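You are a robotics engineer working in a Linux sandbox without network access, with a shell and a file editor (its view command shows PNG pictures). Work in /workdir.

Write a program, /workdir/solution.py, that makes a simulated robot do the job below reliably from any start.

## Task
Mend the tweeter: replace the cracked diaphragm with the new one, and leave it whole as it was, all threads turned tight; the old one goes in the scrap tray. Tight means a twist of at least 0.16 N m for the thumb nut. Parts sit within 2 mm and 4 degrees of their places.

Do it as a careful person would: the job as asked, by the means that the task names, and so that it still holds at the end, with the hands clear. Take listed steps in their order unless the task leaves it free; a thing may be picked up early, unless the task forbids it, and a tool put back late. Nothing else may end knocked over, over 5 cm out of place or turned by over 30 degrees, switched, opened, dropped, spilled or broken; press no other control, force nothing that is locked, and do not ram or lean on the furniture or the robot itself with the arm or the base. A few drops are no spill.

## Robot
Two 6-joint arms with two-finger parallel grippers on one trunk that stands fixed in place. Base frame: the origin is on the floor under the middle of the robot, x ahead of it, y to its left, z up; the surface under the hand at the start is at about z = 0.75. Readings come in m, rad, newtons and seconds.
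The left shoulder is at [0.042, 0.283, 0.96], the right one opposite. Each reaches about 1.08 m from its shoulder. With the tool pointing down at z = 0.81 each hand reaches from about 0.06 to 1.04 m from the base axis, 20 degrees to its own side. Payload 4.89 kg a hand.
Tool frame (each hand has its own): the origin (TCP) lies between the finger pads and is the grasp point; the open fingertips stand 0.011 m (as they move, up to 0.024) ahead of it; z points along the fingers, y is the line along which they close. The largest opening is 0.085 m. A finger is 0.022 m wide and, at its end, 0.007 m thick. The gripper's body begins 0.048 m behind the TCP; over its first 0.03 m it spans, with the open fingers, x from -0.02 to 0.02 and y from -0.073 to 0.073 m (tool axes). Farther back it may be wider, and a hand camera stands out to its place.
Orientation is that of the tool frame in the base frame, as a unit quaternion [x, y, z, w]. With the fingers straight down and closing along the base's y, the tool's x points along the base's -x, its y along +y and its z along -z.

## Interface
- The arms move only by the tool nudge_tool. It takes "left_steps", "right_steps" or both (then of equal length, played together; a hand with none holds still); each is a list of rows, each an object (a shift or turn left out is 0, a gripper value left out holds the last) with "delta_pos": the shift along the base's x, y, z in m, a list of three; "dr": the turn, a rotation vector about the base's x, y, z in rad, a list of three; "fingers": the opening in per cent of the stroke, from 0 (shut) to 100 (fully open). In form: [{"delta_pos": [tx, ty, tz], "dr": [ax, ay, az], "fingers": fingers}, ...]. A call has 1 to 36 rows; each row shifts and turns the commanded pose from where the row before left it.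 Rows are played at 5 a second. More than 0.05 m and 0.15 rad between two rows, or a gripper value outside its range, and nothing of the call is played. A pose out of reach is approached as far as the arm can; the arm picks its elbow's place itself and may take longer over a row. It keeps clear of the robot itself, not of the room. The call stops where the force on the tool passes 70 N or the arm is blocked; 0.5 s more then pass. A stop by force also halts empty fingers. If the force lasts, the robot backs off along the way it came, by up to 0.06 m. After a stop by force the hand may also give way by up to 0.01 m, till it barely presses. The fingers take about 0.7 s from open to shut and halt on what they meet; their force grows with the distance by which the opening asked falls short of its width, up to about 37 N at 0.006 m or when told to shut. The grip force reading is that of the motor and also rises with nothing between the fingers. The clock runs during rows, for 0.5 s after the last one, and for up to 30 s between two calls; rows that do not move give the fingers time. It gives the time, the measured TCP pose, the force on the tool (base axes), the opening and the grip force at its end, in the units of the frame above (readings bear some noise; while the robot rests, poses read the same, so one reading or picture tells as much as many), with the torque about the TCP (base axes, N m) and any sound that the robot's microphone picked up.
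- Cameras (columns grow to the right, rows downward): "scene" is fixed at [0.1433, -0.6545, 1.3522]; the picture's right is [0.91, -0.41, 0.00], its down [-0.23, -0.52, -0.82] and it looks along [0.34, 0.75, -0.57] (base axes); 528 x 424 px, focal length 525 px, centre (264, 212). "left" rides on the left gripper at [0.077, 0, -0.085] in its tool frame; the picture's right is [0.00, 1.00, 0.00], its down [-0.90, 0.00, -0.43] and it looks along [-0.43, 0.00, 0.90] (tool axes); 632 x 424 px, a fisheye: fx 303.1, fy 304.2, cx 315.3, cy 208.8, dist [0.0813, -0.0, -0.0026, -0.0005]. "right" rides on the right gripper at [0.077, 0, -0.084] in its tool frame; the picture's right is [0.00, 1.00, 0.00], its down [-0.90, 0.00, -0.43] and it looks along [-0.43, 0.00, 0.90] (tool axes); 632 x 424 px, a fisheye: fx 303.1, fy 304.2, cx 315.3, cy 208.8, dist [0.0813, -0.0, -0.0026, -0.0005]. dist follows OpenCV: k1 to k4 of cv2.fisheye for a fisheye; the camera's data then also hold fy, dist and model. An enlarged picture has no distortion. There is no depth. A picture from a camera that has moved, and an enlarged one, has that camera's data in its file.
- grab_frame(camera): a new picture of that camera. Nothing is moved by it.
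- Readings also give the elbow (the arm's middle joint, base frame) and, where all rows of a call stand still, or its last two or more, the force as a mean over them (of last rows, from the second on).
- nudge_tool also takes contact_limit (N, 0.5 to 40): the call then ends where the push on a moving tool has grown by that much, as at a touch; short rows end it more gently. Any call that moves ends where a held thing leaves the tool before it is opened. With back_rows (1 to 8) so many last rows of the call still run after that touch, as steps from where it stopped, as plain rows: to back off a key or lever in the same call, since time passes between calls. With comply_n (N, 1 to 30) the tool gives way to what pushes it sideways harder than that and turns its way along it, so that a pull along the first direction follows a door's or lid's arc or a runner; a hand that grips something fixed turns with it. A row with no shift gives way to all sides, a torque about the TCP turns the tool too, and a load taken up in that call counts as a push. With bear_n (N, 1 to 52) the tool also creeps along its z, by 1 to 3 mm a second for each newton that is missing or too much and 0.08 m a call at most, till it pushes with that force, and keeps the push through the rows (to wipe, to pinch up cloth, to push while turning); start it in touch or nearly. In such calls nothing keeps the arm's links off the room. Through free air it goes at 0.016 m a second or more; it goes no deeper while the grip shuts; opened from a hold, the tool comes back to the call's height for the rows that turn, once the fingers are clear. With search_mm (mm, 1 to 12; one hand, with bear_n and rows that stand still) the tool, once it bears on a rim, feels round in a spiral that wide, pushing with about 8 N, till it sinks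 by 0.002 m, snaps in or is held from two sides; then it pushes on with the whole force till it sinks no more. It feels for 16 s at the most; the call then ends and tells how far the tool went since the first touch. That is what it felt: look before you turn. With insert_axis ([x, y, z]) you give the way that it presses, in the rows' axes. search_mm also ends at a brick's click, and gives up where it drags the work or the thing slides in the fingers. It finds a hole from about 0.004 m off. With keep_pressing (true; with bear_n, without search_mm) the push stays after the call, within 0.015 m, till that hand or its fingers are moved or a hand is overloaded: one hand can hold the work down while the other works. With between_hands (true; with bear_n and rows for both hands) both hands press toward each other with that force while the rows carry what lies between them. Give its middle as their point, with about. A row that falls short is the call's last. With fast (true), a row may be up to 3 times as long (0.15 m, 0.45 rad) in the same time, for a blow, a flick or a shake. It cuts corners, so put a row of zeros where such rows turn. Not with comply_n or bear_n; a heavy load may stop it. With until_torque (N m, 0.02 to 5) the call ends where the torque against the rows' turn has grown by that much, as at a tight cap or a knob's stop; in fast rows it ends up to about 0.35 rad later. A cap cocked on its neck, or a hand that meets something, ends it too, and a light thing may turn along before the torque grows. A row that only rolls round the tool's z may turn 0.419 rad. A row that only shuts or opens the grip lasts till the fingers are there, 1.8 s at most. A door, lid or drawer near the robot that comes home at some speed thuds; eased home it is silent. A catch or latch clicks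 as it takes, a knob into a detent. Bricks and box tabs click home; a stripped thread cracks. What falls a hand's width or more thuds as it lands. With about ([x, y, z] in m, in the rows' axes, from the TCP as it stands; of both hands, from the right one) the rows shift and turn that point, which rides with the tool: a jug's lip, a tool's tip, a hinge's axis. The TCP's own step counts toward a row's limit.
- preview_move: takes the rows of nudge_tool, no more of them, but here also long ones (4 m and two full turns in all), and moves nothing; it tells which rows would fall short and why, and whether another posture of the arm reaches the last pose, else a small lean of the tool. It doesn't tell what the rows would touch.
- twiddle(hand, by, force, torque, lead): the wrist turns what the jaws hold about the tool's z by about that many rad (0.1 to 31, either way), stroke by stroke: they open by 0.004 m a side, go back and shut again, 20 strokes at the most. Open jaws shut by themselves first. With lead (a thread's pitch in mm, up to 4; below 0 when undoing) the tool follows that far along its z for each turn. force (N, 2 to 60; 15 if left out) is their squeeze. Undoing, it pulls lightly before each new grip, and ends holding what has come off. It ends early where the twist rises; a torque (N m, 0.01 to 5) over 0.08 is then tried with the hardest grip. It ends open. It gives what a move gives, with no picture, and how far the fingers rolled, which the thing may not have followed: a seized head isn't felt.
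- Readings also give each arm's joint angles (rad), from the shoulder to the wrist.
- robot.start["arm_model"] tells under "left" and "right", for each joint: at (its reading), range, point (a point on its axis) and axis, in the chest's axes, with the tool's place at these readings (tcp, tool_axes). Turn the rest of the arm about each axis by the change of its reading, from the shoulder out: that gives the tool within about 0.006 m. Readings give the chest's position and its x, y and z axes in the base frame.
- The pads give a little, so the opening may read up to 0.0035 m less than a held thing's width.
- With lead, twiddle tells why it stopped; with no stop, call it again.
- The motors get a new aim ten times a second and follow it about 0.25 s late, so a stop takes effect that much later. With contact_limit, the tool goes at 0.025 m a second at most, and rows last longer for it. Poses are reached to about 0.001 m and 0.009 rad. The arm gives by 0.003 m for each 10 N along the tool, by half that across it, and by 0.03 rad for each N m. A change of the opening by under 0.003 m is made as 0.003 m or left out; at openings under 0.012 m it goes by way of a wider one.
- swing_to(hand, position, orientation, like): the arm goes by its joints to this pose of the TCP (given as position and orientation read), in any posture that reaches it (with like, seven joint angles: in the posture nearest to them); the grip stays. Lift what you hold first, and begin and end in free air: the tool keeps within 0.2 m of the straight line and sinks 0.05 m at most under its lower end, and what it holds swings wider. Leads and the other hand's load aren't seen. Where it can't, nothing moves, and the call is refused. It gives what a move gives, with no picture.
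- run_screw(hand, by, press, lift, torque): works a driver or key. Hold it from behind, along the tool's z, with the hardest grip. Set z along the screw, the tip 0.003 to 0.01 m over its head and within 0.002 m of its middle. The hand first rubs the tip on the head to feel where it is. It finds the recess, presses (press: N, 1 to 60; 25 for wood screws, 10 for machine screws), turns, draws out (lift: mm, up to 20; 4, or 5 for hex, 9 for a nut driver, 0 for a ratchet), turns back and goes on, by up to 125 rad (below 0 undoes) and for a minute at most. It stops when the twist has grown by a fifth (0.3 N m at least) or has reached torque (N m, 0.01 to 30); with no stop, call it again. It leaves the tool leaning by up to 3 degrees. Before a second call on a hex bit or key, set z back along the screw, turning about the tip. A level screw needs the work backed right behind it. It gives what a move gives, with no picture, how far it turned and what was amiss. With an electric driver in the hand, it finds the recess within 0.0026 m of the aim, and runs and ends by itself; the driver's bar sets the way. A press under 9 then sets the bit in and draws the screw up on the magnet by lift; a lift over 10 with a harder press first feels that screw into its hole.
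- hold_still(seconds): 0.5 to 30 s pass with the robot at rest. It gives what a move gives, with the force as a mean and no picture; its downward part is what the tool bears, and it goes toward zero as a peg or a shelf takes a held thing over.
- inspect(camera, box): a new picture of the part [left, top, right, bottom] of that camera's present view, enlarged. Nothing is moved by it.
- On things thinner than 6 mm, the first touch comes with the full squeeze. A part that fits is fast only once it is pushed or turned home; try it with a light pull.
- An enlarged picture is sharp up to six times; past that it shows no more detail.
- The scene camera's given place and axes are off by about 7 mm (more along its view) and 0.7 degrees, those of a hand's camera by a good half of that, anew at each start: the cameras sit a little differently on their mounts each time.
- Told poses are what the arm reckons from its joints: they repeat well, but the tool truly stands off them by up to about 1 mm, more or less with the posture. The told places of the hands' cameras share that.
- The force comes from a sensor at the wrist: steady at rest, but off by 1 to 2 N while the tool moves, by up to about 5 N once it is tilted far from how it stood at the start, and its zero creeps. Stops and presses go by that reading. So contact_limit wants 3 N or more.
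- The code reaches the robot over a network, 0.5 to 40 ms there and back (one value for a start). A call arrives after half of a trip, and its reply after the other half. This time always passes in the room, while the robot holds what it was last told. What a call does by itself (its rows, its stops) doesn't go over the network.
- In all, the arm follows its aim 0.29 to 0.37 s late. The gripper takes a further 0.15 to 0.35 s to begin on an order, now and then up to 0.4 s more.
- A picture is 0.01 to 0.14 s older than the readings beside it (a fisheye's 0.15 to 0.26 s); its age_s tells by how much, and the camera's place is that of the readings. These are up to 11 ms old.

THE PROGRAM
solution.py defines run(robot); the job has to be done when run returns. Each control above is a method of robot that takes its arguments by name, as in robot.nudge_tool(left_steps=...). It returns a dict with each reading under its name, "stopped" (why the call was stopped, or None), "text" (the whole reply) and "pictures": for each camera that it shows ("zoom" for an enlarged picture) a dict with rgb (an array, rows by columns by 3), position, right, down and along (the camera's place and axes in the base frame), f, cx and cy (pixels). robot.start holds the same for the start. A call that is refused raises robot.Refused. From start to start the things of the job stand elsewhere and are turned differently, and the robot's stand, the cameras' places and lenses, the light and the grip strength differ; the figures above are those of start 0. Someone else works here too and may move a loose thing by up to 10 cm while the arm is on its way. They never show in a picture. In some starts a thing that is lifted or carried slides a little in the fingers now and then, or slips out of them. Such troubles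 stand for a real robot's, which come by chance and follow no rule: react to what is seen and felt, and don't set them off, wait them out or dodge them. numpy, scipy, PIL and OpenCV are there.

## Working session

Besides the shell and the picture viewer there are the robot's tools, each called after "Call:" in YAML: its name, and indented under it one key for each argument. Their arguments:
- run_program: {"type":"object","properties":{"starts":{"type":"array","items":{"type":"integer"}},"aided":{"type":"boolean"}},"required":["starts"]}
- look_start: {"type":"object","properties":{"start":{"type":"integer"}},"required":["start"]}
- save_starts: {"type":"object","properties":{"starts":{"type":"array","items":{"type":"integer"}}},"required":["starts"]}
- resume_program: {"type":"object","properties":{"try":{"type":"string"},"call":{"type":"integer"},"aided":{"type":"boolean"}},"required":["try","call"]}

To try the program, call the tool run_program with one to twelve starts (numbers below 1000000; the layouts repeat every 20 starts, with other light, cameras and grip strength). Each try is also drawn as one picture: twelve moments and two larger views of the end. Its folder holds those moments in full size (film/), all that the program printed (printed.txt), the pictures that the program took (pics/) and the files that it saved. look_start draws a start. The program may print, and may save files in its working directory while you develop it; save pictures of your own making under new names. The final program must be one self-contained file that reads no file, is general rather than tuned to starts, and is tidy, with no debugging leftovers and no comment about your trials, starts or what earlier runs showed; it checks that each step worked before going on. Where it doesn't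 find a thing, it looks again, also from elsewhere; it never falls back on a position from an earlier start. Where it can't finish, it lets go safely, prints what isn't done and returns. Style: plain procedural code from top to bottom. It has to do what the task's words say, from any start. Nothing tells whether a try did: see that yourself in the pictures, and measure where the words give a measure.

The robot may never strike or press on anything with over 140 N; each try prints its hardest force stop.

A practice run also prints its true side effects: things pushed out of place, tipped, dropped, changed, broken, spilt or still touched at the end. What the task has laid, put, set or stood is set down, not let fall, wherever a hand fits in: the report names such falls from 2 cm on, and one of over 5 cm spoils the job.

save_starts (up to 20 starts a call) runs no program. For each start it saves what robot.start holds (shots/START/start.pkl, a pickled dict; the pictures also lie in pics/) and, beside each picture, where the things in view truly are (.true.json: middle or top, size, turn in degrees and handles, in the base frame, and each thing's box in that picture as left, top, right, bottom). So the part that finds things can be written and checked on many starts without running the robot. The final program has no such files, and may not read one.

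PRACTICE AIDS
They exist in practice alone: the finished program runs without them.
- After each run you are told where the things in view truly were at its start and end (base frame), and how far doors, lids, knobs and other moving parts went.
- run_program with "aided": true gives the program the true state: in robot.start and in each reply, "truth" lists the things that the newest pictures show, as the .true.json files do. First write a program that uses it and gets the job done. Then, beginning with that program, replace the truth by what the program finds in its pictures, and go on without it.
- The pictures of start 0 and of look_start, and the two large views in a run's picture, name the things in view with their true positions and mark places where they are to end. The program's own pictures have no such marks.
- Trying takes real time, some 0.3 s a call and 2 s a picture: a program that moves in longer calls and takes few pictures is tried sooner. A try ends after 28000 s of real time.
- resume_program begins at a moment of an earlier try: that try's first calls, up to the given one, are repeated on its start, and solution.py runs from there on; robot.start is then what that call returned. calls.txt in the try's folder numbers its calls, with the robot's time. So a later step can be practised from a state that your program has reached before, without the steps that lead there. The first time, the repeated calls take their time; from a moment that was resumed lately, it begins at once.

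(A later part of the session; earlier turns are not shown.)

Call:
run_program:
  starts: [5,21,42]
  aided: true

```text
start 5: the program ran to its end; ended at 1077 s after 695 calls; force stops 0; side effects: none; picture: runs/013_start5/film.png
truly, at the start (base frame, m): new diaphragm middle [0.437, 0.002, 0.768], turned -90.0 degrees; tweeter cover middle [0.392, 0.13, 0.822], turned -90.0 degrees; thumb nut middle [0.429, 0.13, 0.846], turned -90.0 degrees; thumb nut middle [0.374, 0.162, 0.846], turned -90.0 degrees; thumb nut middle [0.374, 0.098, 0.846], turned -90.0 degrees; scrap tray top [0.377, -0.115, 0.764], turned -90.0 degrees; heavy stapler lever middle [0.837, 0.335, 0.954], turned to -0.0 degrees (shut 0.0, open 32.0); paper roll middle [0.575, 0.305, 0.778], turned 180.0 degrees; tweeter leaflet middle [0.596, 0.043, 0.881], turned -90.0 degrees; staple strip middle [0.58, 0.39, 0.755], turned -90.0 degrees; pencil middle [0.64, 0.475, 0.753], turned -90.0 degrees; adding machine total key middle [0.729, -0.129, 0.781], slid to -0.0 (shut 0.0, open 0.003); hole punch lever middle [0.879, 0.114, 0.929], turned to -0.0 degrees (shut 0.0, open 34.0); adding machine zero key middle [0.729, -0.101, 0.781], slid to -0.0 (shut 0.0, open 0.003); pencil middle [0.64, 0.499, 0.753], turned -90.0 degrees; scrap tray middle [0.377, -0.115, 0.772], turned -90.0 degrees
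truly, at the end (base frame, m): new diaphragm middle [0.393, 0.13, 0.806], turned -90.0 degrees; spacer ring middle [0.393, 0.13, 0.815], turned -90.0 degrees; damping pad middle [0.392, 0.13, 0.824], turned -82.0 degrees; tweeter cover middle [0.393, 0.13, 0.822], turned -90.0 degrees; thumb nut middle [0.43, 0.13, 0.846], turned 11.0 degrees; thumb nut middle [0.374, 0.161, 0.846], turned 12.0 degrees; thumb nut middle [0.374, 0.097, 0.846], turned -42.0 degrees; cracked diaphragm middle [0.371, -0.116, 0.772], turned -90.0 degrees; scrap tray top [0.377, -0.115, 0.764], turned -90.0 degrees; tweeter magnet middle [0.393, 0.129, 0.804], turned -90.0 degrees; tweeter leaflet middle [0.596, 0.043, 0.881], turned -90.0 degrees; repair work board middle [0.392, 0.13, 0.758], turned -90.0 degrees; paper roll middle [0.575, 0.305, 0.778], turned 180.0 degrees; scrap tray middle [0.377, -0.115, 0.772], turned -90.0 degrees; letter middle [0.618, -0.35, 0.752], turned -178.0 degrees; letter middle [0.618, -0.35, 0.751], turned 180.0 degrees
truly, parts that move: heavy stapler lever turns from 0 (shut) to 32 (open) degrees: -0 at the start, -0 to -0 on the way, -0 at the end; adding machine total key slides from 0 (shut) to 3 (open) mm: -0 at the start, -0 to -0 on the way, -0 at the end; hole punch lever turns from 0 (shut) to 34 (open) degrees: -0 at the start, -0 to -0 on the way, -0 at the end; adding machine zero key slides from 0 (shut) to 3 (open) mm: -0 at the start, -0 to -0 on the way, -0 at the end; adding machine three key slides from 0 (shut) to 3 (open) mm: -0 at the start, -0 to -0 on the way, -0 at the end; adding machine plus key slides from 0 (shut) to 3 (open) mm: -0 at the start, -0 to -0 on the way, -0 at the end; adding machine two key slides from 0 (shut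) to 3 (open) mm: -0 at the start, -0 to -0 on the way, -0 at the end; heavy stapler staple magazine slides from 0 (shut) to 85 (open) mm: 0 at the start, 0 to 0 on the way, 0 at the end
fit the cover: it slipped out of the fingers
tighten nut 1: it does not go into its place
The tweeter is mended.
t 1076.8 floor 0.7597 mount [ 0.003   0.0011 -0.0004  0.0032  0.0019 -0.0015]

start 21: the program ran to its end; ended at 496 s after 271 calls; force stops 0; side effects: hd ring is still touched; picture: runs/013_start21/film.png
truly, at the start (base frame, m): new diaphragm middle [0.387, -0.048, 0.768], turned -90.0 degrees; tweeter cover middle [0.342, 0.08, 0.822], turned -90.0 degrees; thumb nut middle [0.379, 0.08, 0.846], turned -90.0 degrees; thumb nut middle [0.324, 0.112, 0.846], turned -90.0 degrees; thumb nut middle [0.324, 0.048, 0.846], turned -90.0 degrees; scrap tray top [0.327, -0.165, 0.764], turned -90.0 degrees; heavy stapler lever middle [0.787, 0.285, 0.954], turned to -0.0 degrees (shut 0.0, open 32.0); label printer print key middle [0.763, 0.545, 0.836], slid to -0.0 (shut 0.0, open 0.003); pencil sharpener middle [0.84, 0.46, 0.807], turned -90.0 degrees; pencil sharpener plug middle [0.946, 0.4, 0.92], turned -90.0 degrees; pencil sharpener shavings tray middle [0.818, 0.46, 0.774], slid to 0.0 (shut 0.0, open 0.085); heavy stapler staple magazine middle [0.84, 0.284, 0.807], slid to 0.0 (shut 0.0, open 0.085); pencil middle [0.59, 0.425, 0.753], turned -90.0 degrees; label printer lid middle [0.843, 0.585, 0.841], turned to -0.0 degrees (shut 0.0, open 85.0); pencil middle [0.59, 0.449, 0.753], turned -90.0 degrees; heavy stapler middle [0.77, 0.285, 0.802], turned -90.0 degrees
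truly, at the end (base frame, m): new diaphragm middle [0.387, -0.048, 0.768], turned -90.0 degrees; spacer ring middle [0.294, 0.328, 0.902], turned -89.0 degrees; damping pad middle [0.271, 0.248, 0.766], turned -90.0 degrees; tweeter cover middle [0.352, 0.231, 0.784], turned -90.0 degrees; thumb nut middle [0.282, 0.174, 0.77], turned -158.0 degrees; thumb nut middle [0.282, -0.014, 0.77], turned -112.0 degrees; thumb nut middle [0.322, -0.03, 0.77], turned -147.0 degrees; cracked diaphragm middle [0.342, 0.08, 0.806], turned -90.0 degrees; scrap tray top [0.327, -0.165, 0.764], turned -90.0 degrees; paper roll middle [0.525, 0.255, 0.778], turned 180.0 degrees; staple strip middle [0.53, 0.34, 0.755], turned -90.0 degrees; tweeter magnet middle [0.342, 0.08, 0.804], turned -90.0 degrees; repair work board middle [0.342, 0.08, 0.758], turned -90.0 degrees; pencil middle [0.59, 0.425, 0.753], turned -90.0 degrees; pencil middle [0.59, 0.449, 0.753], turned -90.0 degrees; pencil middle [0.59, 0.473, 0.753], turned -90.0 degrees
truly, parts that move: heavy stapler lever turns from 0 (shut) to 32 (open) degrees: -0 at the start, -0 to -0 on the way, -0 at the end; label printer print key slides from 0 (shut) to 3 (open) mm: -0 at the start, -0 to -0 on the way, -0 at the end; pencil sharpener shavings tray slides from 0 (shut) to 85 (open) mm: 0 at the start, 0 to 0 on the way, 0 at the end; heavy stapler staple magazine slides from 0 (shut) to 85 (open) mm: 0 at the start, 0 to 0 on the way, 0 at the end; label printer lid turns from 0 (shut) to 85 (open) degrees: -0 at the start, -0 to -0 on the way, -0 at the end; adding machine plus key slides from 0 (shut) to 3 (open) mm: -0 at the start, -0 to -0 on the way, -0 at the end; adding machine minus key slides from 0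 (shut) to 3 (open) mm: -0 at the start, -0 to -0 on the way, -0 at the end; adding machine clear key slides from 0 (shut) to 3 (open) mm: -0 at the start, -0 to -0 on the way, -0 at the end
take off the ring: it did not land where it should
take off the ring: it did not land where it should
take off the ring: it did not land where it should
take off the ring: it did not land where it should
take off the ring: it did not land where it should
take off the ring: it did not land where it should
Stopped: could not take off the ring. Not done: take off the ring; scrap the cracked diaphragm; fit the new diaphragm; fit the ring; fit the pad; fit the cover; tighten nut 1; tighten nut 2; tighten nut 3
t 496.2 floor 0.7598 mount [ 0.0039 -0.0052  0.0043 -0.0018 -0.0006  0.0047]

start 42: the program ran to its end; ended at 1062 s after 644 calls; force stops 0; side effects: none; picture: runs/013_start42/film.png
truly, at the start (base frame, m): new diaphragm middle [0.437, -0.048, 0.768], turned -90.0 degrees; tweeter cover middle [0.392, 0.08, 0.822], turned -90.0 degrees; thumb nut middle [0.429, 0.08, 0.846], turned -90.0 degrees; thumb nut middle [0.374, 0.112, 0.846], turned -90.0 degrees; thumb nut middle [0.374, 0.048, 0.846], turned -90.0 degrees; scrap tray top [0.377, -0.165, 0.764], turned -90.0 degrees; heavy stapler lever middle [0.837, 0.285, 0.954], turned to -0.0 degrees (shut 0.0, open 32.0); paper roll middle [0.575, 0.255, 0.778], turned 180.0 degrees; staple strip middle [0.58, 0.34, 0.755], turned -90.0 degrees; pencil middle [0.64, 0.425, 0.753], turned -90.0 degrees; pencil middle [0.64, 0.449, 0.753], turned -90.0 degrees; pencil middle [0.64, 0.473, 0.753], turned -90.0 degrees; pencil middle [0.64, 0.497, 0.753], turned -90.0 degrees; label printer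 print key middle [0.813, 0.545, 0.836], slid to -0.0 (shut 0.0, open 0.003); heavy stapler middle [0.82, 0.285, 0.802], turned -90.0 degrees; heavy stapler staple magazine middle [0.89, 0.284, 0.807], slid to 0.0 (shut 0.0, open 0.085)
truly, at the end (base frame, m): new diaphragm middle [0.392, 0.08, 0.806], turned -90.0 degrees; spacer ring middle [0.392, 0.079, 0.815], turned -87.0 degrees; damping pad middle [0.391, 0.08, 0.824], turned -90.0 degrees; tweeter cover middle [0.393, 0.079, 0.822], turned -89.0 degrees; thumb nut middle [0.429, 0.079, 0.846], turned 5.0 degrees; thumb nut middle [0.373, 0.111, 0.846], turned -39.0 degrees; thumb nut middle [0.374, 0.047, 0.846], turned -12.0 degrees; cracked diaphragm middle [0.369, -0.165, 0.772], turned -90.0 degrees; scrap tray top [0.377, -0.165, 0.764], turned -90.0 degrees; tweeter magnet middle [0.392, 0.079, 0.804], turned -90.0 degrees; repair work board middle [0.392, 0.08, 0.758], turned -90.0 degrees; tweeter leaflet middle [0.612, -0.02, 0.881], turned -90.0 degrees; paper roll middle [0.575, 0.255, 0.778], turned 180.0 degrees; letter middle [0.618, -0.4, 0.752], turned -178.0 degrees; letter middle [0.618, -0.4, 0.751], turned 180.0 degrees; scrap tray middle [0.377, -0.165, 0.772], turned -90.0 degrees
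truly, parts that move: heavy stapler lever turns from 0 (shut) to 32 (open) degrees: -0 at the start, -0 to -0 on the way, -0 at the end; label printer print key slides from 0 (shut) to 3 (open) mm: -0 at the start, -0 to -0 on the way, -0 at the end; heavy stapler staple magazine slides from 0 (shut) to 85 (open) mm: 0 at the start, 0 to 0 on the way, 0 at the end; adding machine total key slides from 0 (shut) to 3 (open) mm: -0 at the start, -0 to -0 on the way, -0 at the end; adding machine three key slides from 0 (shut) to 3 (open) mm: -0 at the start, -0 to -0 on the way, -0 at the end; adding machine plus key slides from 0 (shut) to 3 (open) mm: -0 at the start, -0 to -0 on the way, -0 at the end
fit the ring: the fingers did not close on it
tighten nut 1: it does not go into its place
The tweeter is mended.
t 1061.9 floor 0.7596 mount [-0.0026  0.0003 -0.0011  0.0017  0.0062 -0.0039]
```

```bash
cd /workdir/runs; grep -n "TROUBLE\|^==" 013_start21/log.txt | head -20; n=$(grep -n TROUBLE 013_start21/log.txt | head -1 | cut -d: -f1); sed -n "$((n-22)),$((n))p" 013_start21/log.txt | cut -c1-260
```

```text
1:== get_ready [] t 0.0
34:== take_off ['nut', 0] t 34.4
86:== take_off ['nut', 1] t 128.6
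139:== take_off ['nut', 2] t 221.4
189:== take_off ['cover'] t 312.7
210:== take_off ['pad'] t 337.4
231:== take_off ['ring'] t 362.7
250:TROUBLE in take_off/set_down it did not land where it should
252:== take_off ['ring'] t 397.2
262:TROUBLE in take_off/set_down it did not land where it should
264:== take_off ['ring'] t 417.4
274:TROUBLE in take_off/set_down it did not land where it should
276:== take_off ['ring'] t 437.1
286:TROUBLE in take_off/set_down it did not land where it should
288:== take_off ['ring'] t 456.9
298:TROUBLE in take_off/set_down it did not land where it should
300:== take_off ['ring'] t 476.8
310:TROUBLE in take_off/set_down it did not land where it should
  take_off/set_down      t=359.7 d=[  0.    0.  -10.7] w=[0. 0. 0.]  [3] -> p=[0.2709 0.2477 0.7874] q6=0.169 F=[0.0, -0.2, 0.0] Tz=0.0 gap=0.0419 g=19.1 STOP stopped in row 8 (left hand): the force on the tool changed by as much as was asked; the commanded po
  set_down/release       t=360.9 d=[0. 0. 0.] w=[0 0 0] [52.0]  -> p=[0.2708 0.2476 0.7874] q6=0.169 F=[-0.1, -0.3, -0.3] Tz=0.0 gap=0.0521 g=0.1  
  take_off/set_down      t=362.7 d=[  0.    0.  132.4] w=[0. 0. 0.]   -> p=[0.2705 0.248  0.92  ] q6=0.168 F=[0.2, -0.1, -0.8] Tz=-0.03 gap=0.0521 g=0.0  
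== take_off ['ring'] t 362.7
  take_off/free_spot     t=364.7 d=[  71.3 -168.    -0.2] w=[0.    0.004 0.002]   -> p=[0.3416 0.0794 0.9195] q6=0.571 F=[-0.2, -0.4, -0.9] Tz=-0.02 gap=0.0521 g=0.0  
   pic 22 grab_frame
  fetch/look_from_above  t=366.0 d=[0.2 0.6 0.3] w=[0.    0.002 0.002]   -> p=[0.3424 0.0804 0.9196] q6=0.567 F=[-0.3, -0.4, -0.5] Tz=-0.02 gap=0.0521 g=0.0  
   pic 23 inspect
   see ring pic 23 0.08s  | q=0.81 [0.3418 0.0801 0.8078] [ 0.   0.  -0.1] col=[4.16 0.71] err=[-0.2  0.1 -0.2] yaw=0.0 tilt=0
  fetch/reach_for        t=367.3 d=[0. 0. 0.] w=[0 0 0] [61.0]  -> p=[0.3424 0.0803 0.9196] q6=0.576 F=[-0.1, -0.6, -0.3] Tz=-0.01 gap=0.0607 g=0.0  
  fetch/reach_for        t=368.1 d=[-0.6 -0.2  0.2] w=[ 0.     0.002 -0.006]   -> p=[0.3425 0.0802 0.9196] q6=0.567 F=[-0.3, -1.0, -0.4] Tz=0.01 gap=0.0607 g=0.1  
  fetch/reach_for        t=372.4 d=[  0.    0.  -87.8] w=[0. 0. 0.]  [5] -> p=[0.3421 0.08   0.8324] q6=0.567 F=[0.2, -0.8, -0.4] Tz=0.02 gap=0.0607 g=0.0  
  fetch/squeeze          t=373.6 d=[0. 0. 0.] w=[0 0 0] [46.0]  -> p=[0.3421 0.08   0.8323] q6=0.567 F=[0.2, -0.6, -0.3] Tz=0.02 gap=0.0502 g=19.8  
  take_off/fetch         t=376.6 d=[ 0.   0.  59.5] w=[0. 0. 0.]  [12] -> p=[0.3417 0.0804 0.8923] q6=0.567 F=[0.2, -0.3, -0.8] Tz=-0.01 gap=0.0502 g=19.7  
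  set_down/carry         t=378.7 d=[-47.9 247.6  -0.5] w=[-0.004 -0.006  0.002]   -> p=[0.2931 0.3279 0.8905] q6=-0.187 F=[0.0, -0.9, -0.2] Tz=-0.03 gap=0.0502 g=20.0  
  take_off/set_down      t=380.1 d=[  0.    0.  -56.7] w=[0. 0. 0.]   -> p=[0.2936 0.3277 0.8349] q6=-0.192 F=[-0.2, -0.5, -0.5] Tz=0.02 gap=0.0502 g=19.4  
   pic 24 inspect
   see ring pic 24 0.11s  | q=0.94 [0.2936 0.3278 0.8104] [-0.  -0.7 -0.1] col=[3.74 0.8 ] err=[-0.4 -0.2  0.4] yaw=0.0 tilt=1
  set_down/hold_over     t=381.1 d=[0.2 0.3 0. ] w=[0. 0. 0.]   -> p=[0.2935 0.3277 0.8349] q6=-0.192 F=[-0.2, -0.5, -0.4] Tz=0.02 gap=0.0502 g=19.3  
  take_off/set_down      t=382.5 d=[  0.    0.  -45.6] w=[0. 0. 0.]  [4] -> p=[0.2942 0.328  0.8226] q6=-0.192 F=[0.3, -0.6, -0.1] Tz=0.02 gap=0.0502 g=20.2  ["left hand out of reach, approached as far as the arm can: row 4 (row 4: the arm would meet the robot
  take_off/set_down      t=390.3 d=[  0.    0.  -35.4] w=[0. 0. 0.]  [3] -> p=[0.2942 0.328  0.8226] q6=-0.192 F=[0.4, -0.7, 0.0] Tz=0.01 gap=0.0502 g=20.3  
  take_off/set_down      t=392.5 d=[ 0.   0.  -7.9] w=[0. 0. 0.]  [3] -> p=[0.2942 0.328  0.8226] q6=-0.192 F=[0.4, -0.6, 0.0] Tz=0.02 gap=0.0502 g=20.1  
TROUBLE in take_off/set_down it did not land where it should
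```

```bash
cd /workdir/runs; grep "^   see" 013_start5/log.txt | cut -c8-200
```

```text
nut pic 1 0.13s  | q=0.79 [0.3741 0.094  0.836 ] [0. 0. 0.] col=[35.64  0.79] err=[ 0.1 -4.   0. ] yaw=0.0 tilt=0 | q=0.66 [0.4285 0.1263 0.836 ] [0. 0. 0.] col=[33.55  0.83] err=[-0.5 -3.7  0.
nut pic 2 0.06s  | q=0.96 [0.4288 0.1265 0.836 ] [0. 0. 0.] col=[34.47  0.84] err=[-0.2 -3.5  0. ] yaw=0.0 tilt=0 | q=0.95 [0.3735 0.1581 0.836 ] [0. 0. 0.] col=[34.52  0.85] err=[-0.5 -3.9  0.
nut pic 8 0.03s  | q=0.91 [0.4296 0.1296 0.8357] [0. 0. 0.] col=[34.91  0.84] err=[ 0.6 -0.4 -0.3] yaw=0.0 tilt=0
nut pic 9 0.07s  | q=0.73 [0.3346 0.0348 0.808 ] [ 0.  0. -0.] col=[34.65  0.85] err=[ 2.6 -0.2 -2. ] yaw=-21.0 tilt=0 | q=0.44 [0.32   0.035  0.8194] [ 0.  0. -0.] col=[37.96  0.84] err=[-12. 
nut pic 11 0.04s  | q=0.90 [0.3739 0.1619 0.8357] [0. 0. 0.] col=[35.01  0.83] err=[-0.1 -0.1 -0.3] yaw=0.0 tilt=0
nut pic 12 0.07s  | q=0.74 [0.3348 0.2232 0.8081] [ 0.   0.  -0.2] col=[33.73  0.87] err=[ 2.8  0.2 -1.9] yaw=-23.0 tilt=0
nut pic 14 0.03s  | q=0.88 [0.3745 0.0971 0.8357] [0. 0. 0.] col=[34.31  0.83] err=[ 0.5 -0.9 -0.3] yaw=0.0 tilt=0
nut pic 15 0.12s  | q=0.79 [0.3747 0.0193 0.8078] [ 0.   0.  -0.3] col=[34.69  0.85] err=[ 1.7 -0.7 -1.2] yaw=-61.0 tilt=0
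cover pic 17 0.17s  | q=0.66 [0.3932 0.129  0.7977] [0.  0.  1.2] col=[19.48  0.17] err=[ 1.2  0.  -0.3] yaw=0.0 tilt=0
cover pic 18 0.13s  | q=0.77 [0.4017 0.2791 0.8106] [ 0.  -0.   0.7] col=[17.09  0.2 ] err=[0.7 0.1 0.6] yaw=0.0 tilt=0
pad pic 20 0.11s  | q=0.57 [0.3933 0.1292 0.8177] [0.  0.  0.4] col=[39.66  0.28] err=[ 1.3  0.2 -0.3] yaw=0.0 tilt=0
pad pic 21 0.05s  | q=0.94 [0.3254 0.3393 0.8108] [-0.   1.5  0.5] col=[41.25  0.36] err=[ 1.4  0.3 -0.2] yaw=7.0 tilt=1
ring pic 23 0.10s  | q=0.81 [0.3929 0.1294 0.8077] [0.  0.  0.4] col=[4.39 0.76] err=[ 0.9  0.4 -0.3] yaw=0.0 tilt=0
ring pic 24 0.13s  | q=0.92 [0.3686 0.3948 0.809 ] [ 0.   0.4 -0.1] col=[3.48 0.82] err=[ 0.6 -0.2 -0. ] yaw=0.0 tilt=1
cracked diaphragm pic 27 0.06s  | q=0.98 [0.3931 0.129  0.7977] [0.  0.  0.4] col=[18.34  0.88 26.6   0.76] err=[ 1.1 -0.  -0.3] yaw=0.0 tilt=0
cracked diaphragm pic 29 0.15s  | q=0.94 [ 0.3725 -0.1175  0.8145] [-0.  -0.8 -0.1] col=[17.08  0.92 25.88  0.76] err=[ 1.5 -0.5  0.5] yaw=0.0 tilt=0
cracked diaphragm pic 30 0.07s  | q=0.99 [ 0.3714 -0.1162  0.7637] [ 0.   0.  -0.1] col=[18.64  0.87 26.24  0.77] err=[ 0.4 -0.2 -0.3] yaw=0.0 tilt=0
magnet pic 31 0.10s  | q=0.68 [0.3933 0.1294 0.7597] [0.  0.  0.8] col=[30.31  0.2 ] err=[ 1.3  0.4 -0.3] yaw=0.0 tilt=0
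new diaphragm pic 32 0.20s  | q=0.64 [0.4381 0.0019 0.7597] [0. 0. 0.] col=[20.82  0.66 28.57  0.16] err=[ 1.1 -0.1 -0.3] yaw=0.0 tilt=0 | q=0.51 [0.3644 0.3885 0.7597] [0. 0. 0.] col=[ 3.93  0
new diaphragm pic 33 0.04s  | q=1.00 [0.4379 0.0015 0.7597] [0. 0. 0.] col=[19.04  0.84 28.02  0.19] err=[ 0.9 -0.5 -0.3] yaw=0.0 tilt=0
new diaphragm pic 34 0.05s  | q=1.00 [0.3927 0.1281 0.8673] [ 0.  -0.1  0.1] col=[16.15  0.92 29.97  0.25] err=[ 0.7 -0.9  0.3] yaw=0.0 tilt=0
new diaphragm pic 35 0.10s  | q=1.00 [0.3935 0.1294 0.8061] [ 0.  -0.   0.1] col=[17.83  0.9  28.49  0.22] err=[ 0.5 -0.6  0.1] yaw=0.0 tilt=0
new diaphragm pic 36 0.03s  | q=1.00 [0.3935 0.1296 0.7977] [0.  0.  0.8] col=[17.69  0.88 28.51  0.25] err=[ 0.5 -0.4 -0.3] yaw=0.0 tilt=0
magnet pic 37 0.44s  | q=0.66 [0.3934 0.1292 0.7597] [0.  0.  0.8] col=[28.74  0.18] err=[ 1.4  0.2 -0.3] yaw=0.0 tilt=0
ring pic 38 0.03s  | q=0.80 [0.3688 0.3961 0.7597] [ 0.   0.  -0.1] col=[4.22 0.77] err=[ 0.8  0.1 -0.3] yaw=0.0 tilt=0
ring pic 39 0.09s  | q=0.89 [0.3948 0.1284 0.8667] [-0.   0.3  0. ] col=[3.22 0.82] err=[ 0.8 -0.6 -0.3] yaw=0.0 tilt=0
ring pic 40 0.12s  | q=0.87 [0.3932 0.1299 0.8144] [ 0.  -0.2  0. ] col=[3.7  0.81] err=[ 1.2 -0.1 -0.6] yaw=0.0 tilt=0
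ring pic 41 0.04s  | q=0.75 [0.393  0.1296 0.8077] [0.  0.  0.8] col=[4.25 0.76] err=[ 0.  -0.4 -0.3] yaw=0.0 tilt=0
magnet pic 42 0.33s  | q=0.72 [0.3933 0.1293 0.7597] [0.  0.  0.8] col=[28.59  0.2 ] err=[ 1.3  0.3 -0.3] yaw=0.0 tilt=0
pad pic 43 0.02s  | q=0.73 [0.3244 0.3396 0.7597] [0.  0.  0.5] col=[39.82  0.29] err=[ 0.4  0.6 -0.3] yaw=7.0 tilt=0
pad pic 44 0.09s  | q=0.90 [0.3942 0.1288 0.8662] [ 0.   1.  -0.1] col=[41.52  0.33] err=[ 2.2 -0.2 -0.8] yaw=7.0 tilt=0
pad pic 45 0.12s  | q=0.93 [0.3928 0.1299 0.825 ] [ 0.   0.4 -0.1] col=[41.13  0.33] err=[ 1.8 -0.1 -1. ] yaw=7.0 tilt=0
pad pic 46 0.03s  | q=0.58 [0.3937 0.1292 0.8177] [0.  0.  0.8] col=[39.53  0.28] err=[ 1.7 -0.8 -0.3] yaw=8.0 tilt=0
magnet pic 47 0.30s  | q=0.71 [0.3935 0.1293 0.7597] [0.  0.  0.9] col=[27.44  0.19] err=[ 1.5  0.3 -0.3] yaw=0.0 tilt=0
cover pic 48 0.11s  | q=0.88 [0.4007 0.2797 0.7597] [0.  0.  0.7] col=[18.17  0.18] err=[ 0.7 -0.3 -0.3] yaw=0.0 tilt=0
magnet pic 49 0.25s  | q=0.72 [0.3931 0.1293 0.7597] [0.  0.  0.8] col=[27.24  0.19] err=[ 1.1  0.3 -0.3] yaw=0.0 tilt=0
cover pic 50 0.05s  | q=0.83 [0.4002 0.2815 0.7597] [0.  0.  0.6] col=[17.36  0.18] err=[ 1.2  0.5 -0.3] yaw=0.0 tilt=0
cover pic 51 0.09s  | q=0.82 [0.393  0.1285 0.8673] [-0.   0.3  0.9] col=[16.63  0.18] err=[ 1.  -0.5  0.3] yaw=1.0 tilt=0
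cover pic 52 0.20s  | q=0.71 [0.3935 0.1299 0.8184] [-0.   0.3  1. ] col=[15.91  0.17] err=[ 0.5 -0.1  0.4] yaw=1.0 tilt=0
cover pic 53 0.06s  | q=0.63 [0.3929 0.129  0.7977] [0.  0.  7.2] col=[19.58  0.16] err=[ 0.9  0.  -0.3] yaw=0.0 tilt=0
stud pic 54 0.03s  | q=1.00 [0.4304 0.1295 0.7597] [0. 0. 0.] col=[] err=[38.4  0.5 -0.3] yaw=0.0 tilt=0 | q=0.76 [0.4307 0.1358 0.7597] [0. 0. 0.] col=[] err=[38.7  6.8 -0.3] yaw=0.0 tilt=0 | 
nut pic 55 0.03s  | q=0.90 [0.332  0.0362 0.7597] [ 0.  0. -0.] col=[34.75  0.82] err=[ 1.   0.2 -0.3] yaw=-21.0 tilt=0
nut pic 56 0.12s  | q=0.75 [0.4297 0.1303 0.8622] [  0.    0.  141.7] col=[34.14  0.86] err=[-1.3  1.3 -2.8] yaw=120.0 tilt=1
nut pic 57 0.09s  | q=0.79 [0.4299 0.1297 0.8512] [  0.    0.  141.6] col=[33.71  0.86] err=[-2.1  1.7 -2.8] yaw=120.0 tilt=1
nut pic 58 0.08s  | q=0.81 [0.4307 0.1301 0.8506] [  0.    0.  141.7] col=[33.65  0.86] err=[-1.3  1.1 -2.4] yaw=120.0 tilt=1
nut pic 59 0.08s  | q=0.79 [0.4306 0.1289 0.8494] [  0.    0.  141.6] col=[33.66  0.86] err=[-1.4  1.9 -2.6] yaw=119.0 tilt=1
nut pic 60 0.10s  | q=0.81 [0.4287 0.1298 0.8673] [  0.    0.  141.8] col=[34.3   0.86] err=[-1.3  0.8 -2.7] yaw=120.0 tilt=1
nut pic 61 0.09s  | q=0.79 [0.4309 0.1296 0.8511] [  0.    0.  141.8] col=[33.72  0.86] err=[-1.1  1.6 -1.9] yaw=120.0 tilt=1
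nut pic 62 0.12s  | q=0.78 [0.431  0.1296 0.8495] [  0.    0.  141.8] col=[33.9   0.86] err=[-1.   1.6 -2.5] yaw=120.0 tilt=1
nut pic 63 0.08s  | q=0.81 [0.4307 0.129  0.8496] [  0.    0.  141.8] col=[33.88  0.86] err=[-1.3  1.  -2.4] yaw=120.0 tilt=1
stud pic 64 0.01s  | q=0.97 [0.3739 0.1617 0.7597] [0. 0. 0.] col=[] err=[-18.1  32.7  -0.3] yaw=0.0 tilt=0
nut pic 65 0.01s  | q=0.96 [0.3307 0.2241 0.7597] [ 0.   0.  -0.2] col=[34.07  0.84] err=[-0.3  0.1 -0.3] yaw=-23.0 tilt=0
nut pic 66 0.10s  | q=0.78 [0.3736 0.1619 0.8659] [  0.    0.  142.9] col=[33.71  0.86] err=[-0.4  0.9 -1.1] yaw=120.0 tilt=0
nut pic 67 0.07s  | q=0.75 [0.374  0.1618 0.8514] [  0.    0.  142.9] col=[33.34  0.87] err=[-0.   0.8 -0.6] yaw=120.0 tilt=0
stud pic 68 0.02s  | q=0.91 [0.3749 0.0968 0.7597] [0. 0. 0.] col=[] err=[-18.1 -32.2  -0.3] yaw=0.0 tilt=0 | q=0.76 [0.3753 0.1029 0.7597] [0. 0. 0.] col=[] err=[-17.7 -26.1  -0.3] yaw=0.0 til
nut pic 69 0.03s  | q=0.91 [0.3714 0.0198 0.7597] [ 0.   0.  -0.3] col=[35.01  0.81] err=[ 0.4 -0.2 -0.3] yaw=-61.0 tilt=0
nut pic 70 0.14s  | q=0.77 [0.3748 0.0974 0.8654] [  0.    0.  134.7] col=[34.55  0.85] err=[-0.2  1.4 -1.6] yaw=67.0 tilt=0 | q=0.49 [0.3873 0.0835 0.8727] [  0.    0.  134.7] col=[28.4   0.32
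nut pic 71 0.10s  | q=0.82 [0.3752 0.0966 0.8515] [  0.    0.  134.7] col=[34.21  0.86] err=[ 0.2  0.6 -0.5] yaw=67.0 tilt=0 | q=0.43 [0.3848 0.0866 0.8623] [  0.    0.  134.7] col=[41.34  0.84
nut pic 72 0.12s  | q=0.81 [0.3751 0.0963 0.8497] [  0.    0.  134.7] col=[34.25  0.86] err=[ 0.1  0.3 -0.3] yaw=67.0 tilt=0 | q=0.49 [0.3845 0.0865 0.8599] [  0.    0.  134.7] col=[43.32  0.84
```

```bash
cd /workdir/runs; grep -m1 "out of reach" 013_start21/log.txt | cut -c200-; grep -m1 -n "out of reach" 013_start21/calls.txt | cut -c1-600; n=$(grep -n TROUBLE 013_start5/log.txt | head -1 | cut -d: -f1); sed -n "$((n-9)),$((n+8))p" 013_start5/log.txt | cut -c1-330; echo; n=$(grep -n TROUBLE 013_start42/log.txt | head -1 | cut -d: -f1); sed -n "$((n-9)),$((n+14))p" 013_start42/log.txt | cut -c1-300
```

```text
ar as the arm can: row 4 (row 4: the arm would meet the robot's body; short by 0.004 m and 0.0 rad)"]
  fetch/reach_for        t=538.1 d=[  0.    0.  -96.5] w=[0. 0. 0.]  [5] -> p=[0.4015 0.28   0.8236] q6=0.031 F=[-0.4, -0.8, -0.6] Tz=0.01 gap=0.0388 g=0.0  
  reach_for/align        t=538.9 d=[-0.5 -0.2  0. ] w=[0. 0. 0.]   -> p=[0.4001 0.28   0.8235] q6=0.031 F=[0.0, -0.7, -0.7] Tz=0.01 gap=0.0388 g=0.1  
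  reach_for/align        t=539.7 d=[ 0.4 -0.2  0. ] w=[0. 0. 0.]   -> p=[0.4006 0.2791 0.8236] q6=0.033 F=[0.3, -1.2, -1.1] Tz=0.01 gap=0.0388 g=0.1  
  reach_for/align        t=540.5 d=[0.1 0.4 0. ] w=[0. 0. 0.]   -> p=[0.4015 0.2797 0.8237] q6=0.031 F=[0.1, -1.1, -1.0] Tz=0.0 gap=0.0388 g=0.1  
  reach_for/align        t=541.2 d=[-0.5  0.   0. ] w=[0. 0. 0.]   -> p=[0.4008 0.2804 0.8236] q6=0.03 F=[0.1, -0.9, -1.0] Tz=0.0 gap=0.0388 g=0.0  
  reach_for/align        t=542.0 d=[ 0.  -0.4  0. ] w=[0. 0. 0.]   -> p=[0.4006 0.279  0.8238] q6=0.033 F=[-0.1, -1.0, -0.5] Tz=0.0 gap=0.0388 g=0.1  
  reach_for/align        t=542.8 d=[0.1 0.4 0. ] w=[0. 0. 0.]   -> p=[0.4007 0.2803 0.8238] q6=0.028 F=[-0.4, -1.3, -0.6] Tz=0.0 gap=0.0388 g=0.1  
  fetch/squeeze          t=544.2 d=[0. 0. 0.] w=[0 0 0] [23.6]  -> p=[0.4005 0.2802 0.8238] q6=0.028 F=[-0.4, -0.8, -0.3] Tz=-0.01 gap=0.028 g=24.8  
  insert/carry           t=546.0 d=[  0.    0.  107.4] w=[0. 0. 0.]   -> p=[0.4003 0.2799 0.931 ] q6=0.033 F=[-0.1, -1.5, -0.8] Tz=0.0 gap=0.0212 g=0.1 STOP stopped in row 5 (left hand): the held thing left the tool; the commanded pose is now the measured one 
TROUBLE in put_on/insert/carry it slipped out of the fingers
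  recover                t=546.7 d=[0. 0. 0.] w=[0 0 0] [27.2]  -> p=[0.4005 0.2799 0.9308] q6=0.033 F=[-0.7, -0.9, -0.8] Tz=-0.01 gap=0.0276 g=0.2  
== put_on ['cover'] t 546.7
  find_magnet/look_from_above t=548.1 d=[  -7.  -150.6    0. ] w=[ 0.     0.    -0.016]   -> p=[0.3933 0.129  0.931 ] q6=0.408 F=[-0.6, -0.8, -1.1] Tz=-0.01 gap=0.0276 g=0.0  
  find_magnet/look_from_above t=549.3 d=[  0.2   0.3 -11.3] w=[-0.002  0.002  0.004]   -> p=[0.3934 0.1292 0.9201] q6=0.415 F=[-0.2, -0.7, 0.1] Tz=0.01 gap=0.0276 g=0.0  
   pic 49 inspect
   see magnet pic 49 0.25s  | q=0.72 [0.3931 0.1293 0.7597] [0.  0.  0.8] col=[27.24  0.19] err=[ 1.1  0.3 -0.3] yaw=0.0 tilt=0
  fetch/look_from_above  t=551.4 d=[  7.3 150.5  -0.4] w=[ 0.002  0.    -0.006]   -> p=[0.4009 0.2802 0.9196] q6=0.014 F=[-0.2, -1.3, -0.3] Tz=0.0 gap=0.0276 g=0.1  
   pic 50 inspect

   see magnet pic 37 0.46s  | q=0.70 [0.3915 0.081  0.7596] [0.  0.  0.6] col=[45.81  0.11] err=[ 0.5  1.  -0.4] yaw=0.0 tilt=0
  fetch/look_from_above  t=475.1 d=[-28.3 263.7   0.3] w=[-0.006  0.006  0.   ]   -> p=[0.3641 0.3448 0.9202] q6=-0.202 F=[-0.2, -0.3, -0.5] Tz=0.03 gap=0.0601 g=0.0  
   pic 38 inspect
   see ring pic 38 0.03s  | q=0.90 [0.3629 0.3451 0.7596] [0.  0.  0.3] col=[3.47 0.79] err=[-1.1  1.1 -0.4] yaw=1.0 tilt=0
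  fetch/reach_for        t=476.0 d=[0. 0. 0.] w=[0 0 0] [61.0]  -> p=[0.3641 0.3447 0.9202] q6=-0.202 F=[-0.2, -0.2, -0.7] Tz=0.02 gap=0.0601 g=0.0  
  fetch/reach_for        t=476.8 d=[-1.2  0.4 -0.6] w=[ 0.002 -0.004  0.002]   -> p=[0.3633 0.3455 0.9192] q6=-0.195 F=[0.1, -0.5, -0.5] Tz=0.02 gap=0.0601 g=0.0  
  fetch/reach_for        t=483.1 d=[   0.     0.  -135.6] w=[0. 0. 0.]  [5] -> p=[0.3629 0.3455 0.7843] q6=-0.197 F=[-0.1, -0.3, -0.3] Tz=0.03 gap=0.0601 g=0.1  
  fetch/squeeze          t=484.3 d=[0. 0. 0.] w=[0 0 0] [46.0]  -> p=[0.3629 0.3455 0.7843] q6=-0.197 F=[-0.2, 0.1, -0.3] Tz=0.02 gap=0.046 g=0.2  
  squeeze/release        t=486.0 d=[0. 0. 0.] w=[0 0 0] [60.0]  -> p=[0.3629 0.3455 0.7843] q6=-0.197 F=[0.2, -0.3, -0.2] Tz=0.02 gap=0.0601 g=0.1  
TROUBLE in put_on/fetch/squeeze the fingers did not close on it
  recover                t=487.0 d=[0. 0. 0.] w=[0 0 0] [66.1]  -> p=[0.3629 0.3455 0.7843] q6=-0.197 F=[-0.5, -0.3, 0.0] Tz=0.03 gap=0.0659 g=0.1  
  recover                t=493.3 d=[  0.    0.  135.3] w=[0. 0. 0.]  [15] -> p=[0.3625 0.3453 0.9195] q6=-0.195 F=[-0.1, 0.0, -0.6] Tz=0.0 gap=0.0659 g=0.2  
== put_on ['ring'] t 493.3
  find_magnet/look_from_above t=495.7 d=[  29.  -264.3    0.1] w=[ 0.002 -0.004 -0.008]   -> p=[0.3918 0.0804 0.9191] q6=0.51 F=[0.0, 0.4, -0.2] Tz=0.03 gap=0.0659 g=0.0  
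   pic 39 inspect
   see magnet pic 39 0.54s  | q=0.69 [0.3915 0.0812 0.7596] [0.  0.  0.5] col=[46.78  0.1 ] err=[ 0.5  1.2 -0.4] yaw=0.0 tilt=0
  fetch/look_from_above  t=498.8 d=[-27.9 264.2   0.5] w=[0.002 0.004 0.002]   -> p=[0.3634 0.3446 0.9198] q6=-0.197 F=[0.3, -0.9, -0.4] Tz=0.02 gap=0.0659 g=0.1  
   pic 40 inspect
   see ring pic 40 0.01s  NONE truth [([0.456, 0.339, 0.767], 0)]
  fetch/look_from_above  t=499.6 d=[ 0.   0.  19.8] w=[0. 0. 0.]   -> p=[0.3637 0.345  0.9399] q6=-0.197 F=[0.2, -0.2, -0.5] Tz=0.01 gap=0.0659 g=0.1  
  fetch/look_from_above  t=500.9 d=[-19.8  14.6  -0.3] w=[-0.006  0.004  0.002]   -> p=[0.3443 0.3598 0.9396] q6=-0.272 F=[0.4, -0.4, -0.4] Tz=0.03 gap=0.0659 g=0.2  
   pic 41 inspect
   see ring pic 41 0.01s  NONE truth [([0.456, 0.339, 0.767], 0)]
  fetch/look_from_above  t=501.8 d=[ 0.  0. 20.] w=[0. 0. 0.]   -> p=[0.3437 0.3598 0.9594] q6=-0.272 F=[0.0, 0.0, -0.5] Tz=-0.01 gap=0.0659 g=0.0  
```

```bash
cd /workdir/runs; for s in 013_start5 013_start42; do echo $s; grep "^==\|insert  .*\[4\] .*STOP\|TROUBLE" $s/log.txt | grep -A100 "put_on" | sed 's/STOP.*/STOP/; s/w=\[0. 0. 0.\]//; s/Tz.*STOP//' | cut -c1-150 | awk '/^==/{n=0} {n++; if(n<6)print}'; done; n=$(grep -n "^== put_nut_on \[1\]" 013_start5/log.txt | cut -d: -f1); sed -n "$n,\$p" 013_start5/log.txt | grep "put_nut_on/screw_on" | head -14 | cut -c25-330
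```

```text
013_start5
== put_on ['new diaphragm'] t 424.8
  put_on/insert          t=454.9 d=[  0.    0.  -11.4]   [4] -> p=[0.3941 0.13   0.821 ] q6=0.407 F=[-0.6, 0.0, -0.8] 
== put_on ['ring'] t 458.6
  put_on/insert          t=491.8 d=[ 0.   0.  -9.1]   [4] -> p=[0.3934 0.13   0.832 ] q6=0.408 F=[0.0, -0.8, -0.8] 
== put_on ['pad'] t 495.5
  put_on/insert          t=524.5 d=[  0.    0.  -10.4]   [4] -> p=[0.3933 0.13   0.8456] q6=0.407 F=[-0.7, -1.0, -0.2] 
== put_on ['cover'] t 528.1
TROUBLE in put_on/insert/carry it slipped out of the fingers
== put_on ['cover'] t 546.7
  put_on/insert          t=574.4 d=[  0.    0.  -23.4]   [4] -> p=[0.3933 0.1296 0.8612] q6=0.417 F=[0.0, -1.7, -0.8] 
== put_nut_on [0] t 577.9
  put_nut_on/insert      t=607.8 d=[  0.    0.  -11.7]   [4] -> p=[0.4319 0.1294 0.8871] q6=2.845 F=[-0.8, -0.7, 0.1] 
  put_nut_on/insert      t=614.4 d=[  0.    0.  -11.1]   [4] -> p=[0.4327 0.1289 0.8873] q6=2.845 F=[-0.7, -0.9, 0.1] 
  put_nut_on/insert      t=617.9 d=[  0.    0.  -10.1]   [4] -> p=[0.4313 0.1297 0.887 ] q6=2.845 F=[0.1, -0.8, -0.3] 
  put_nut_on/insert      t=621.5 d=[  0.    0.  -10.4]   [4] -> p=[0.4309 0.1289 0.887 ] q6=2.847 F=[-0.4, -0.9, -0.4] 
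== put_nut_on [0] t 675.5
  put_nut_on/insert      t=692.7 d=[  0.    0.  -11.3]   [4] -> p=[0.4316 0.1292 0.8868] q6=2.85 F=[-0.2, -0.2, -0.4] 
  put_nut_on/insert      t=698.2 d=[  0.   0. -10.]   [4] -> p=[0.4322 0.129  0.887 ] q6=2.85 F=[-0.2, -0.7, 0.0] 
  put_nut_on/insert      t=703.4 d=[  0.   0. -10.]   [4] -> p=[0.4308 0.1302 0.8869] q6=2.848 F=[-0.3, 0.1, 0.3] 
  put_nut_on/insert      t=707.1 d=[  0.    0.  -10.2]   [4] -> p=[0.4304 0.1297 0.8869] q6=2.85 F=[0.1, -0.5, -0.6] 
== put_nut_on [1] t 827.3
  put_nut_on/insert      t=856.2 d=[  0.    0.  -12.2]   [4] -> p=[0.3741 0.1615 0.8789] q6=2.848 F=[-0.3, 0.1, -0.6] 
== put_nut_on [2] t 944.2
  put_nut_on/insert      t=969.6 d=[  0.    0.  -12.3]   [4] -> p=[0.3751 0.0966 0.8841] q6=2.848 F=[-0.3, -0.4, 0.0] 
  put_nut_on/insert      t=975.6 d=[  0.    0.  -10.5]   [4] -> p=[0.376  0.0971 0.8846] q6=2.847 F=[-0.7, -0.3, -0.4] 
  put_nut_on/insert      t=979.8 d=[  0.    0.  -10.6]   [4] -> p=[0.3748 0.0972 0.8787] q6=2.848 F=[-0.2, -0.4, 0.0] 
013_start42
== put_on ['new diaphragm'] t 433.8
  put_on/insert          t=466.9 d=[  0.    0.  -10.5]   [4] -> p=[0.3904 0.0819 0.821 ] q6=0.508 F=[0.0, -0.2, 0.0] 
== put_on ['ring'] t 470.8
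TROUBLE in put_on/fetch/squeeze the fingers did not close on it
== put_on ['ring'] t 493.3
  put_on/insert          t=534.8 d=[ 0.   0.  -9.8]   [4] -> p=[0.3913 0.0808 0.8315] q6=0.51 F=[-0.1, -0.1, -0.2] 
== put_on ['pad'] t 538.8
  put_on/insert          t=570.5 d=[  0.    0.  -10.3]   [4] -> p=[0.3903 0.0819 0.845 ] q6=0.51 F=[0.1, -0.1, 0.3] 
== put_on ['cover'] t 574.4
  put_on/insert          t=601.9 d=[  0.    0.  -24.3]   [4] -> p=[0.3923 0.0811 0.8613] q6=0.524 F=[0.3, -0.7, -0.2] 
== put_nut_on [0] t 605.6
  put_nut_on/insert      t=634.6 d=[  0.    0.  -12.1]   [4] -> p=[0.4316 0.0788 0.8832] q6=2.847 F=[0.4, -0.7, 0.1] 
  put_nut_on/insert      t=643.6 d=[  0.    0.  -10.4]   [4] -> p=[0.4316 0.0787 0.8831] q6=2.847 F=[0.8, -0.3, -0.3] 
  put_nut_on/insert      t=651.3 d=[  0.    0.  -10.2]   [4] -> p=[0.4306 0.0793 0.8832] q6=2.847 F=[0.5, -0.3, 0.0] 
  put_nut_on/insert      t=659.7 d=[  0.   0. -10.]   [4] -> p=[0.43   0.0786 0.8832] q6=2.848 F=[-0.2, 0.1, -0.2] 
== put_nut_on [0] t 713.5
  put_nut_on/insert      t=727.5 d=[  0.    0.  -10.1]   [4] -> p=[0.4293 0.0804 0.8775] q6=2.848 F=[-0.1, -0.3, -0.1] 
== put_nut_on [1] t 816.5
  put_nut_on/insert      t=849.0 d=[  0.    0.  -11.3]   [4] -> p=[0.3732 0.1127 0.8781] q6=2.845 F=[0.1, -0.5, -0.3] 
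== put_nut_on [2] t 941.0
  put_nut_on/insert      t=967.8 d=[  0.    0.  -12.6]   [4] -> p=[0.374  0.048  0.8786] q6=2.861 F=[-0.3, 0.3, -0.4] 
 t=857.0 d=[ 0.  0. -1.] w=[0. 0. 0.]   -> p=[0.3742 0.1614 0.8789] q6=2.848 F=[-3.1, 2.4, 3.2] Tz=0.02 gap=0.0212 g=17.8  
 t=860.4 d=[0. 0. 0.] w=[ 0.     0.    -5.698]  [0.1] -> p=[0.3742 0.1615 0.8778] q6=-2.841 F=[-2.4, 1.9, -0.5] Tz=0.03 gap=0.0212 g=17.7  
 t=861.6 d=[0. 0. 4.] w=[0. 0. 0.]  [5] -> p=[0.3742 0.1616 0.8778] q6=-2.843 F=[-0.9, 0.3, -1.4] Tz=0.03 gap=0.0212 g=17.9 STOP stopped in row 4 (left hand): the force on the tool changed by as much as was asked; the commanded pose now lies on the row's line, as far a 
 t=862.4 d=[0. 0. 0.] w=[0. 0. 0.]   -> p=[0.3742 0.1616 0.8778] q6=-2.843 F=[-0.2, -0.3, -1.2] Tz=0.04 gap=0.0212 g=17.8  
 t=872.3 d=[0. 0. 0.] w=[ 0.     0.    -5.709]  [0.1] -> p=[0.3733 0.1616 0.8766] q6=-2.859 F=[-2.4, 2.1, -0.1] Tz=0.04 gap=0.0212 g=17.0  
 t=882.7 d=[0. 0. 0.] w=[ 0.     0.    -5.704]  [0.1] -> p=[0.3743 0.1614 0.8751] q6=-2.854 F=[2.3, 1.2, -3.5] Tz=-0.01 gap=0.0224 g=21.0  
 t=893.3 d=[0. 0. 0.] w=[ 0.     0.    -5.709]  [0.1] -> p=[0.3746 0.1612 0.874 ] q6=-2.855 F=[2.6, 0.9, -0.2] Tz=0.04 gap=0.0228 g=21.2  
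 t=903.7 d=[0. 0. 0.] w=[ 0.     0.    -5.709]  [0.1] -> p=[0.3745 0.1614 0.8733] q6=-2.855 F=[0.4, -1.5, -0.4] Tz=0.02 gap=0.022 g=15.9  
 t=919.7 d=[0. 0. 0.] w=[ 0.   0.  -5.7]  [0.1] -> p=[0.3743 0.1613 0.8729] q6=-2.854 F=[-0.4, -1.0, 0.1] Tz=0.03 gap=0.0212 g=17.7  
 t=932.2 d=[0. 0. 0.] w=[ 0.     0.    -5.702]  [0.1] -> p=[0.3742 0.1609 0.8724] q6=-1.211 F=[-0.2, -0.4, -0.7] Tz=-0.07 gap=0.0212 g=17.4 STOP stopped in row 28 (left hand): the torque grew by the amount asked; the commanded pose is now the measured one 
 t=938.7 d=[0. 0. 0.] w=[0 0 0] [0.0]  -> p=[0.3742 0.1611 0.8723] q6=2.855 F=[-0.6, 0.1, 3.0] Tz=0.0 gap=0.022 g=36.2  
 t=942.0 d=[0. 0. 0.] w=[ 0.     0.    -1.786]  [0.22] -> p=[0.3741 0.161  0.8722] q6=2.524 F=[-0.7, -1.4, 0.5] Tz=-0.14 gap=0.0212 g=34.0 STOP stopped in row 8 (left hand): the torque grew by the amount asked; the commanded pose is now the measured one 
 t=980.5 d=[ 0.  0. -1.] w=[0. 0. 0.]   -> p=[0.3748 0.0973 0.8787] q6=2.847 F=[-1.8, -2.8, 0.4] Tz=0.01 gap=0.0212 g=18.1  
 t=984.8 d=[0. 0. 0.] w=[ 0.     0.    -5.697]  [0.1] -> p=[0.3747 0.0973 0.8778] q6=-2.848 F=[-2.2, -3.4, -0.4] Tz=0.03 gap=0.0212 g=18.2  
```

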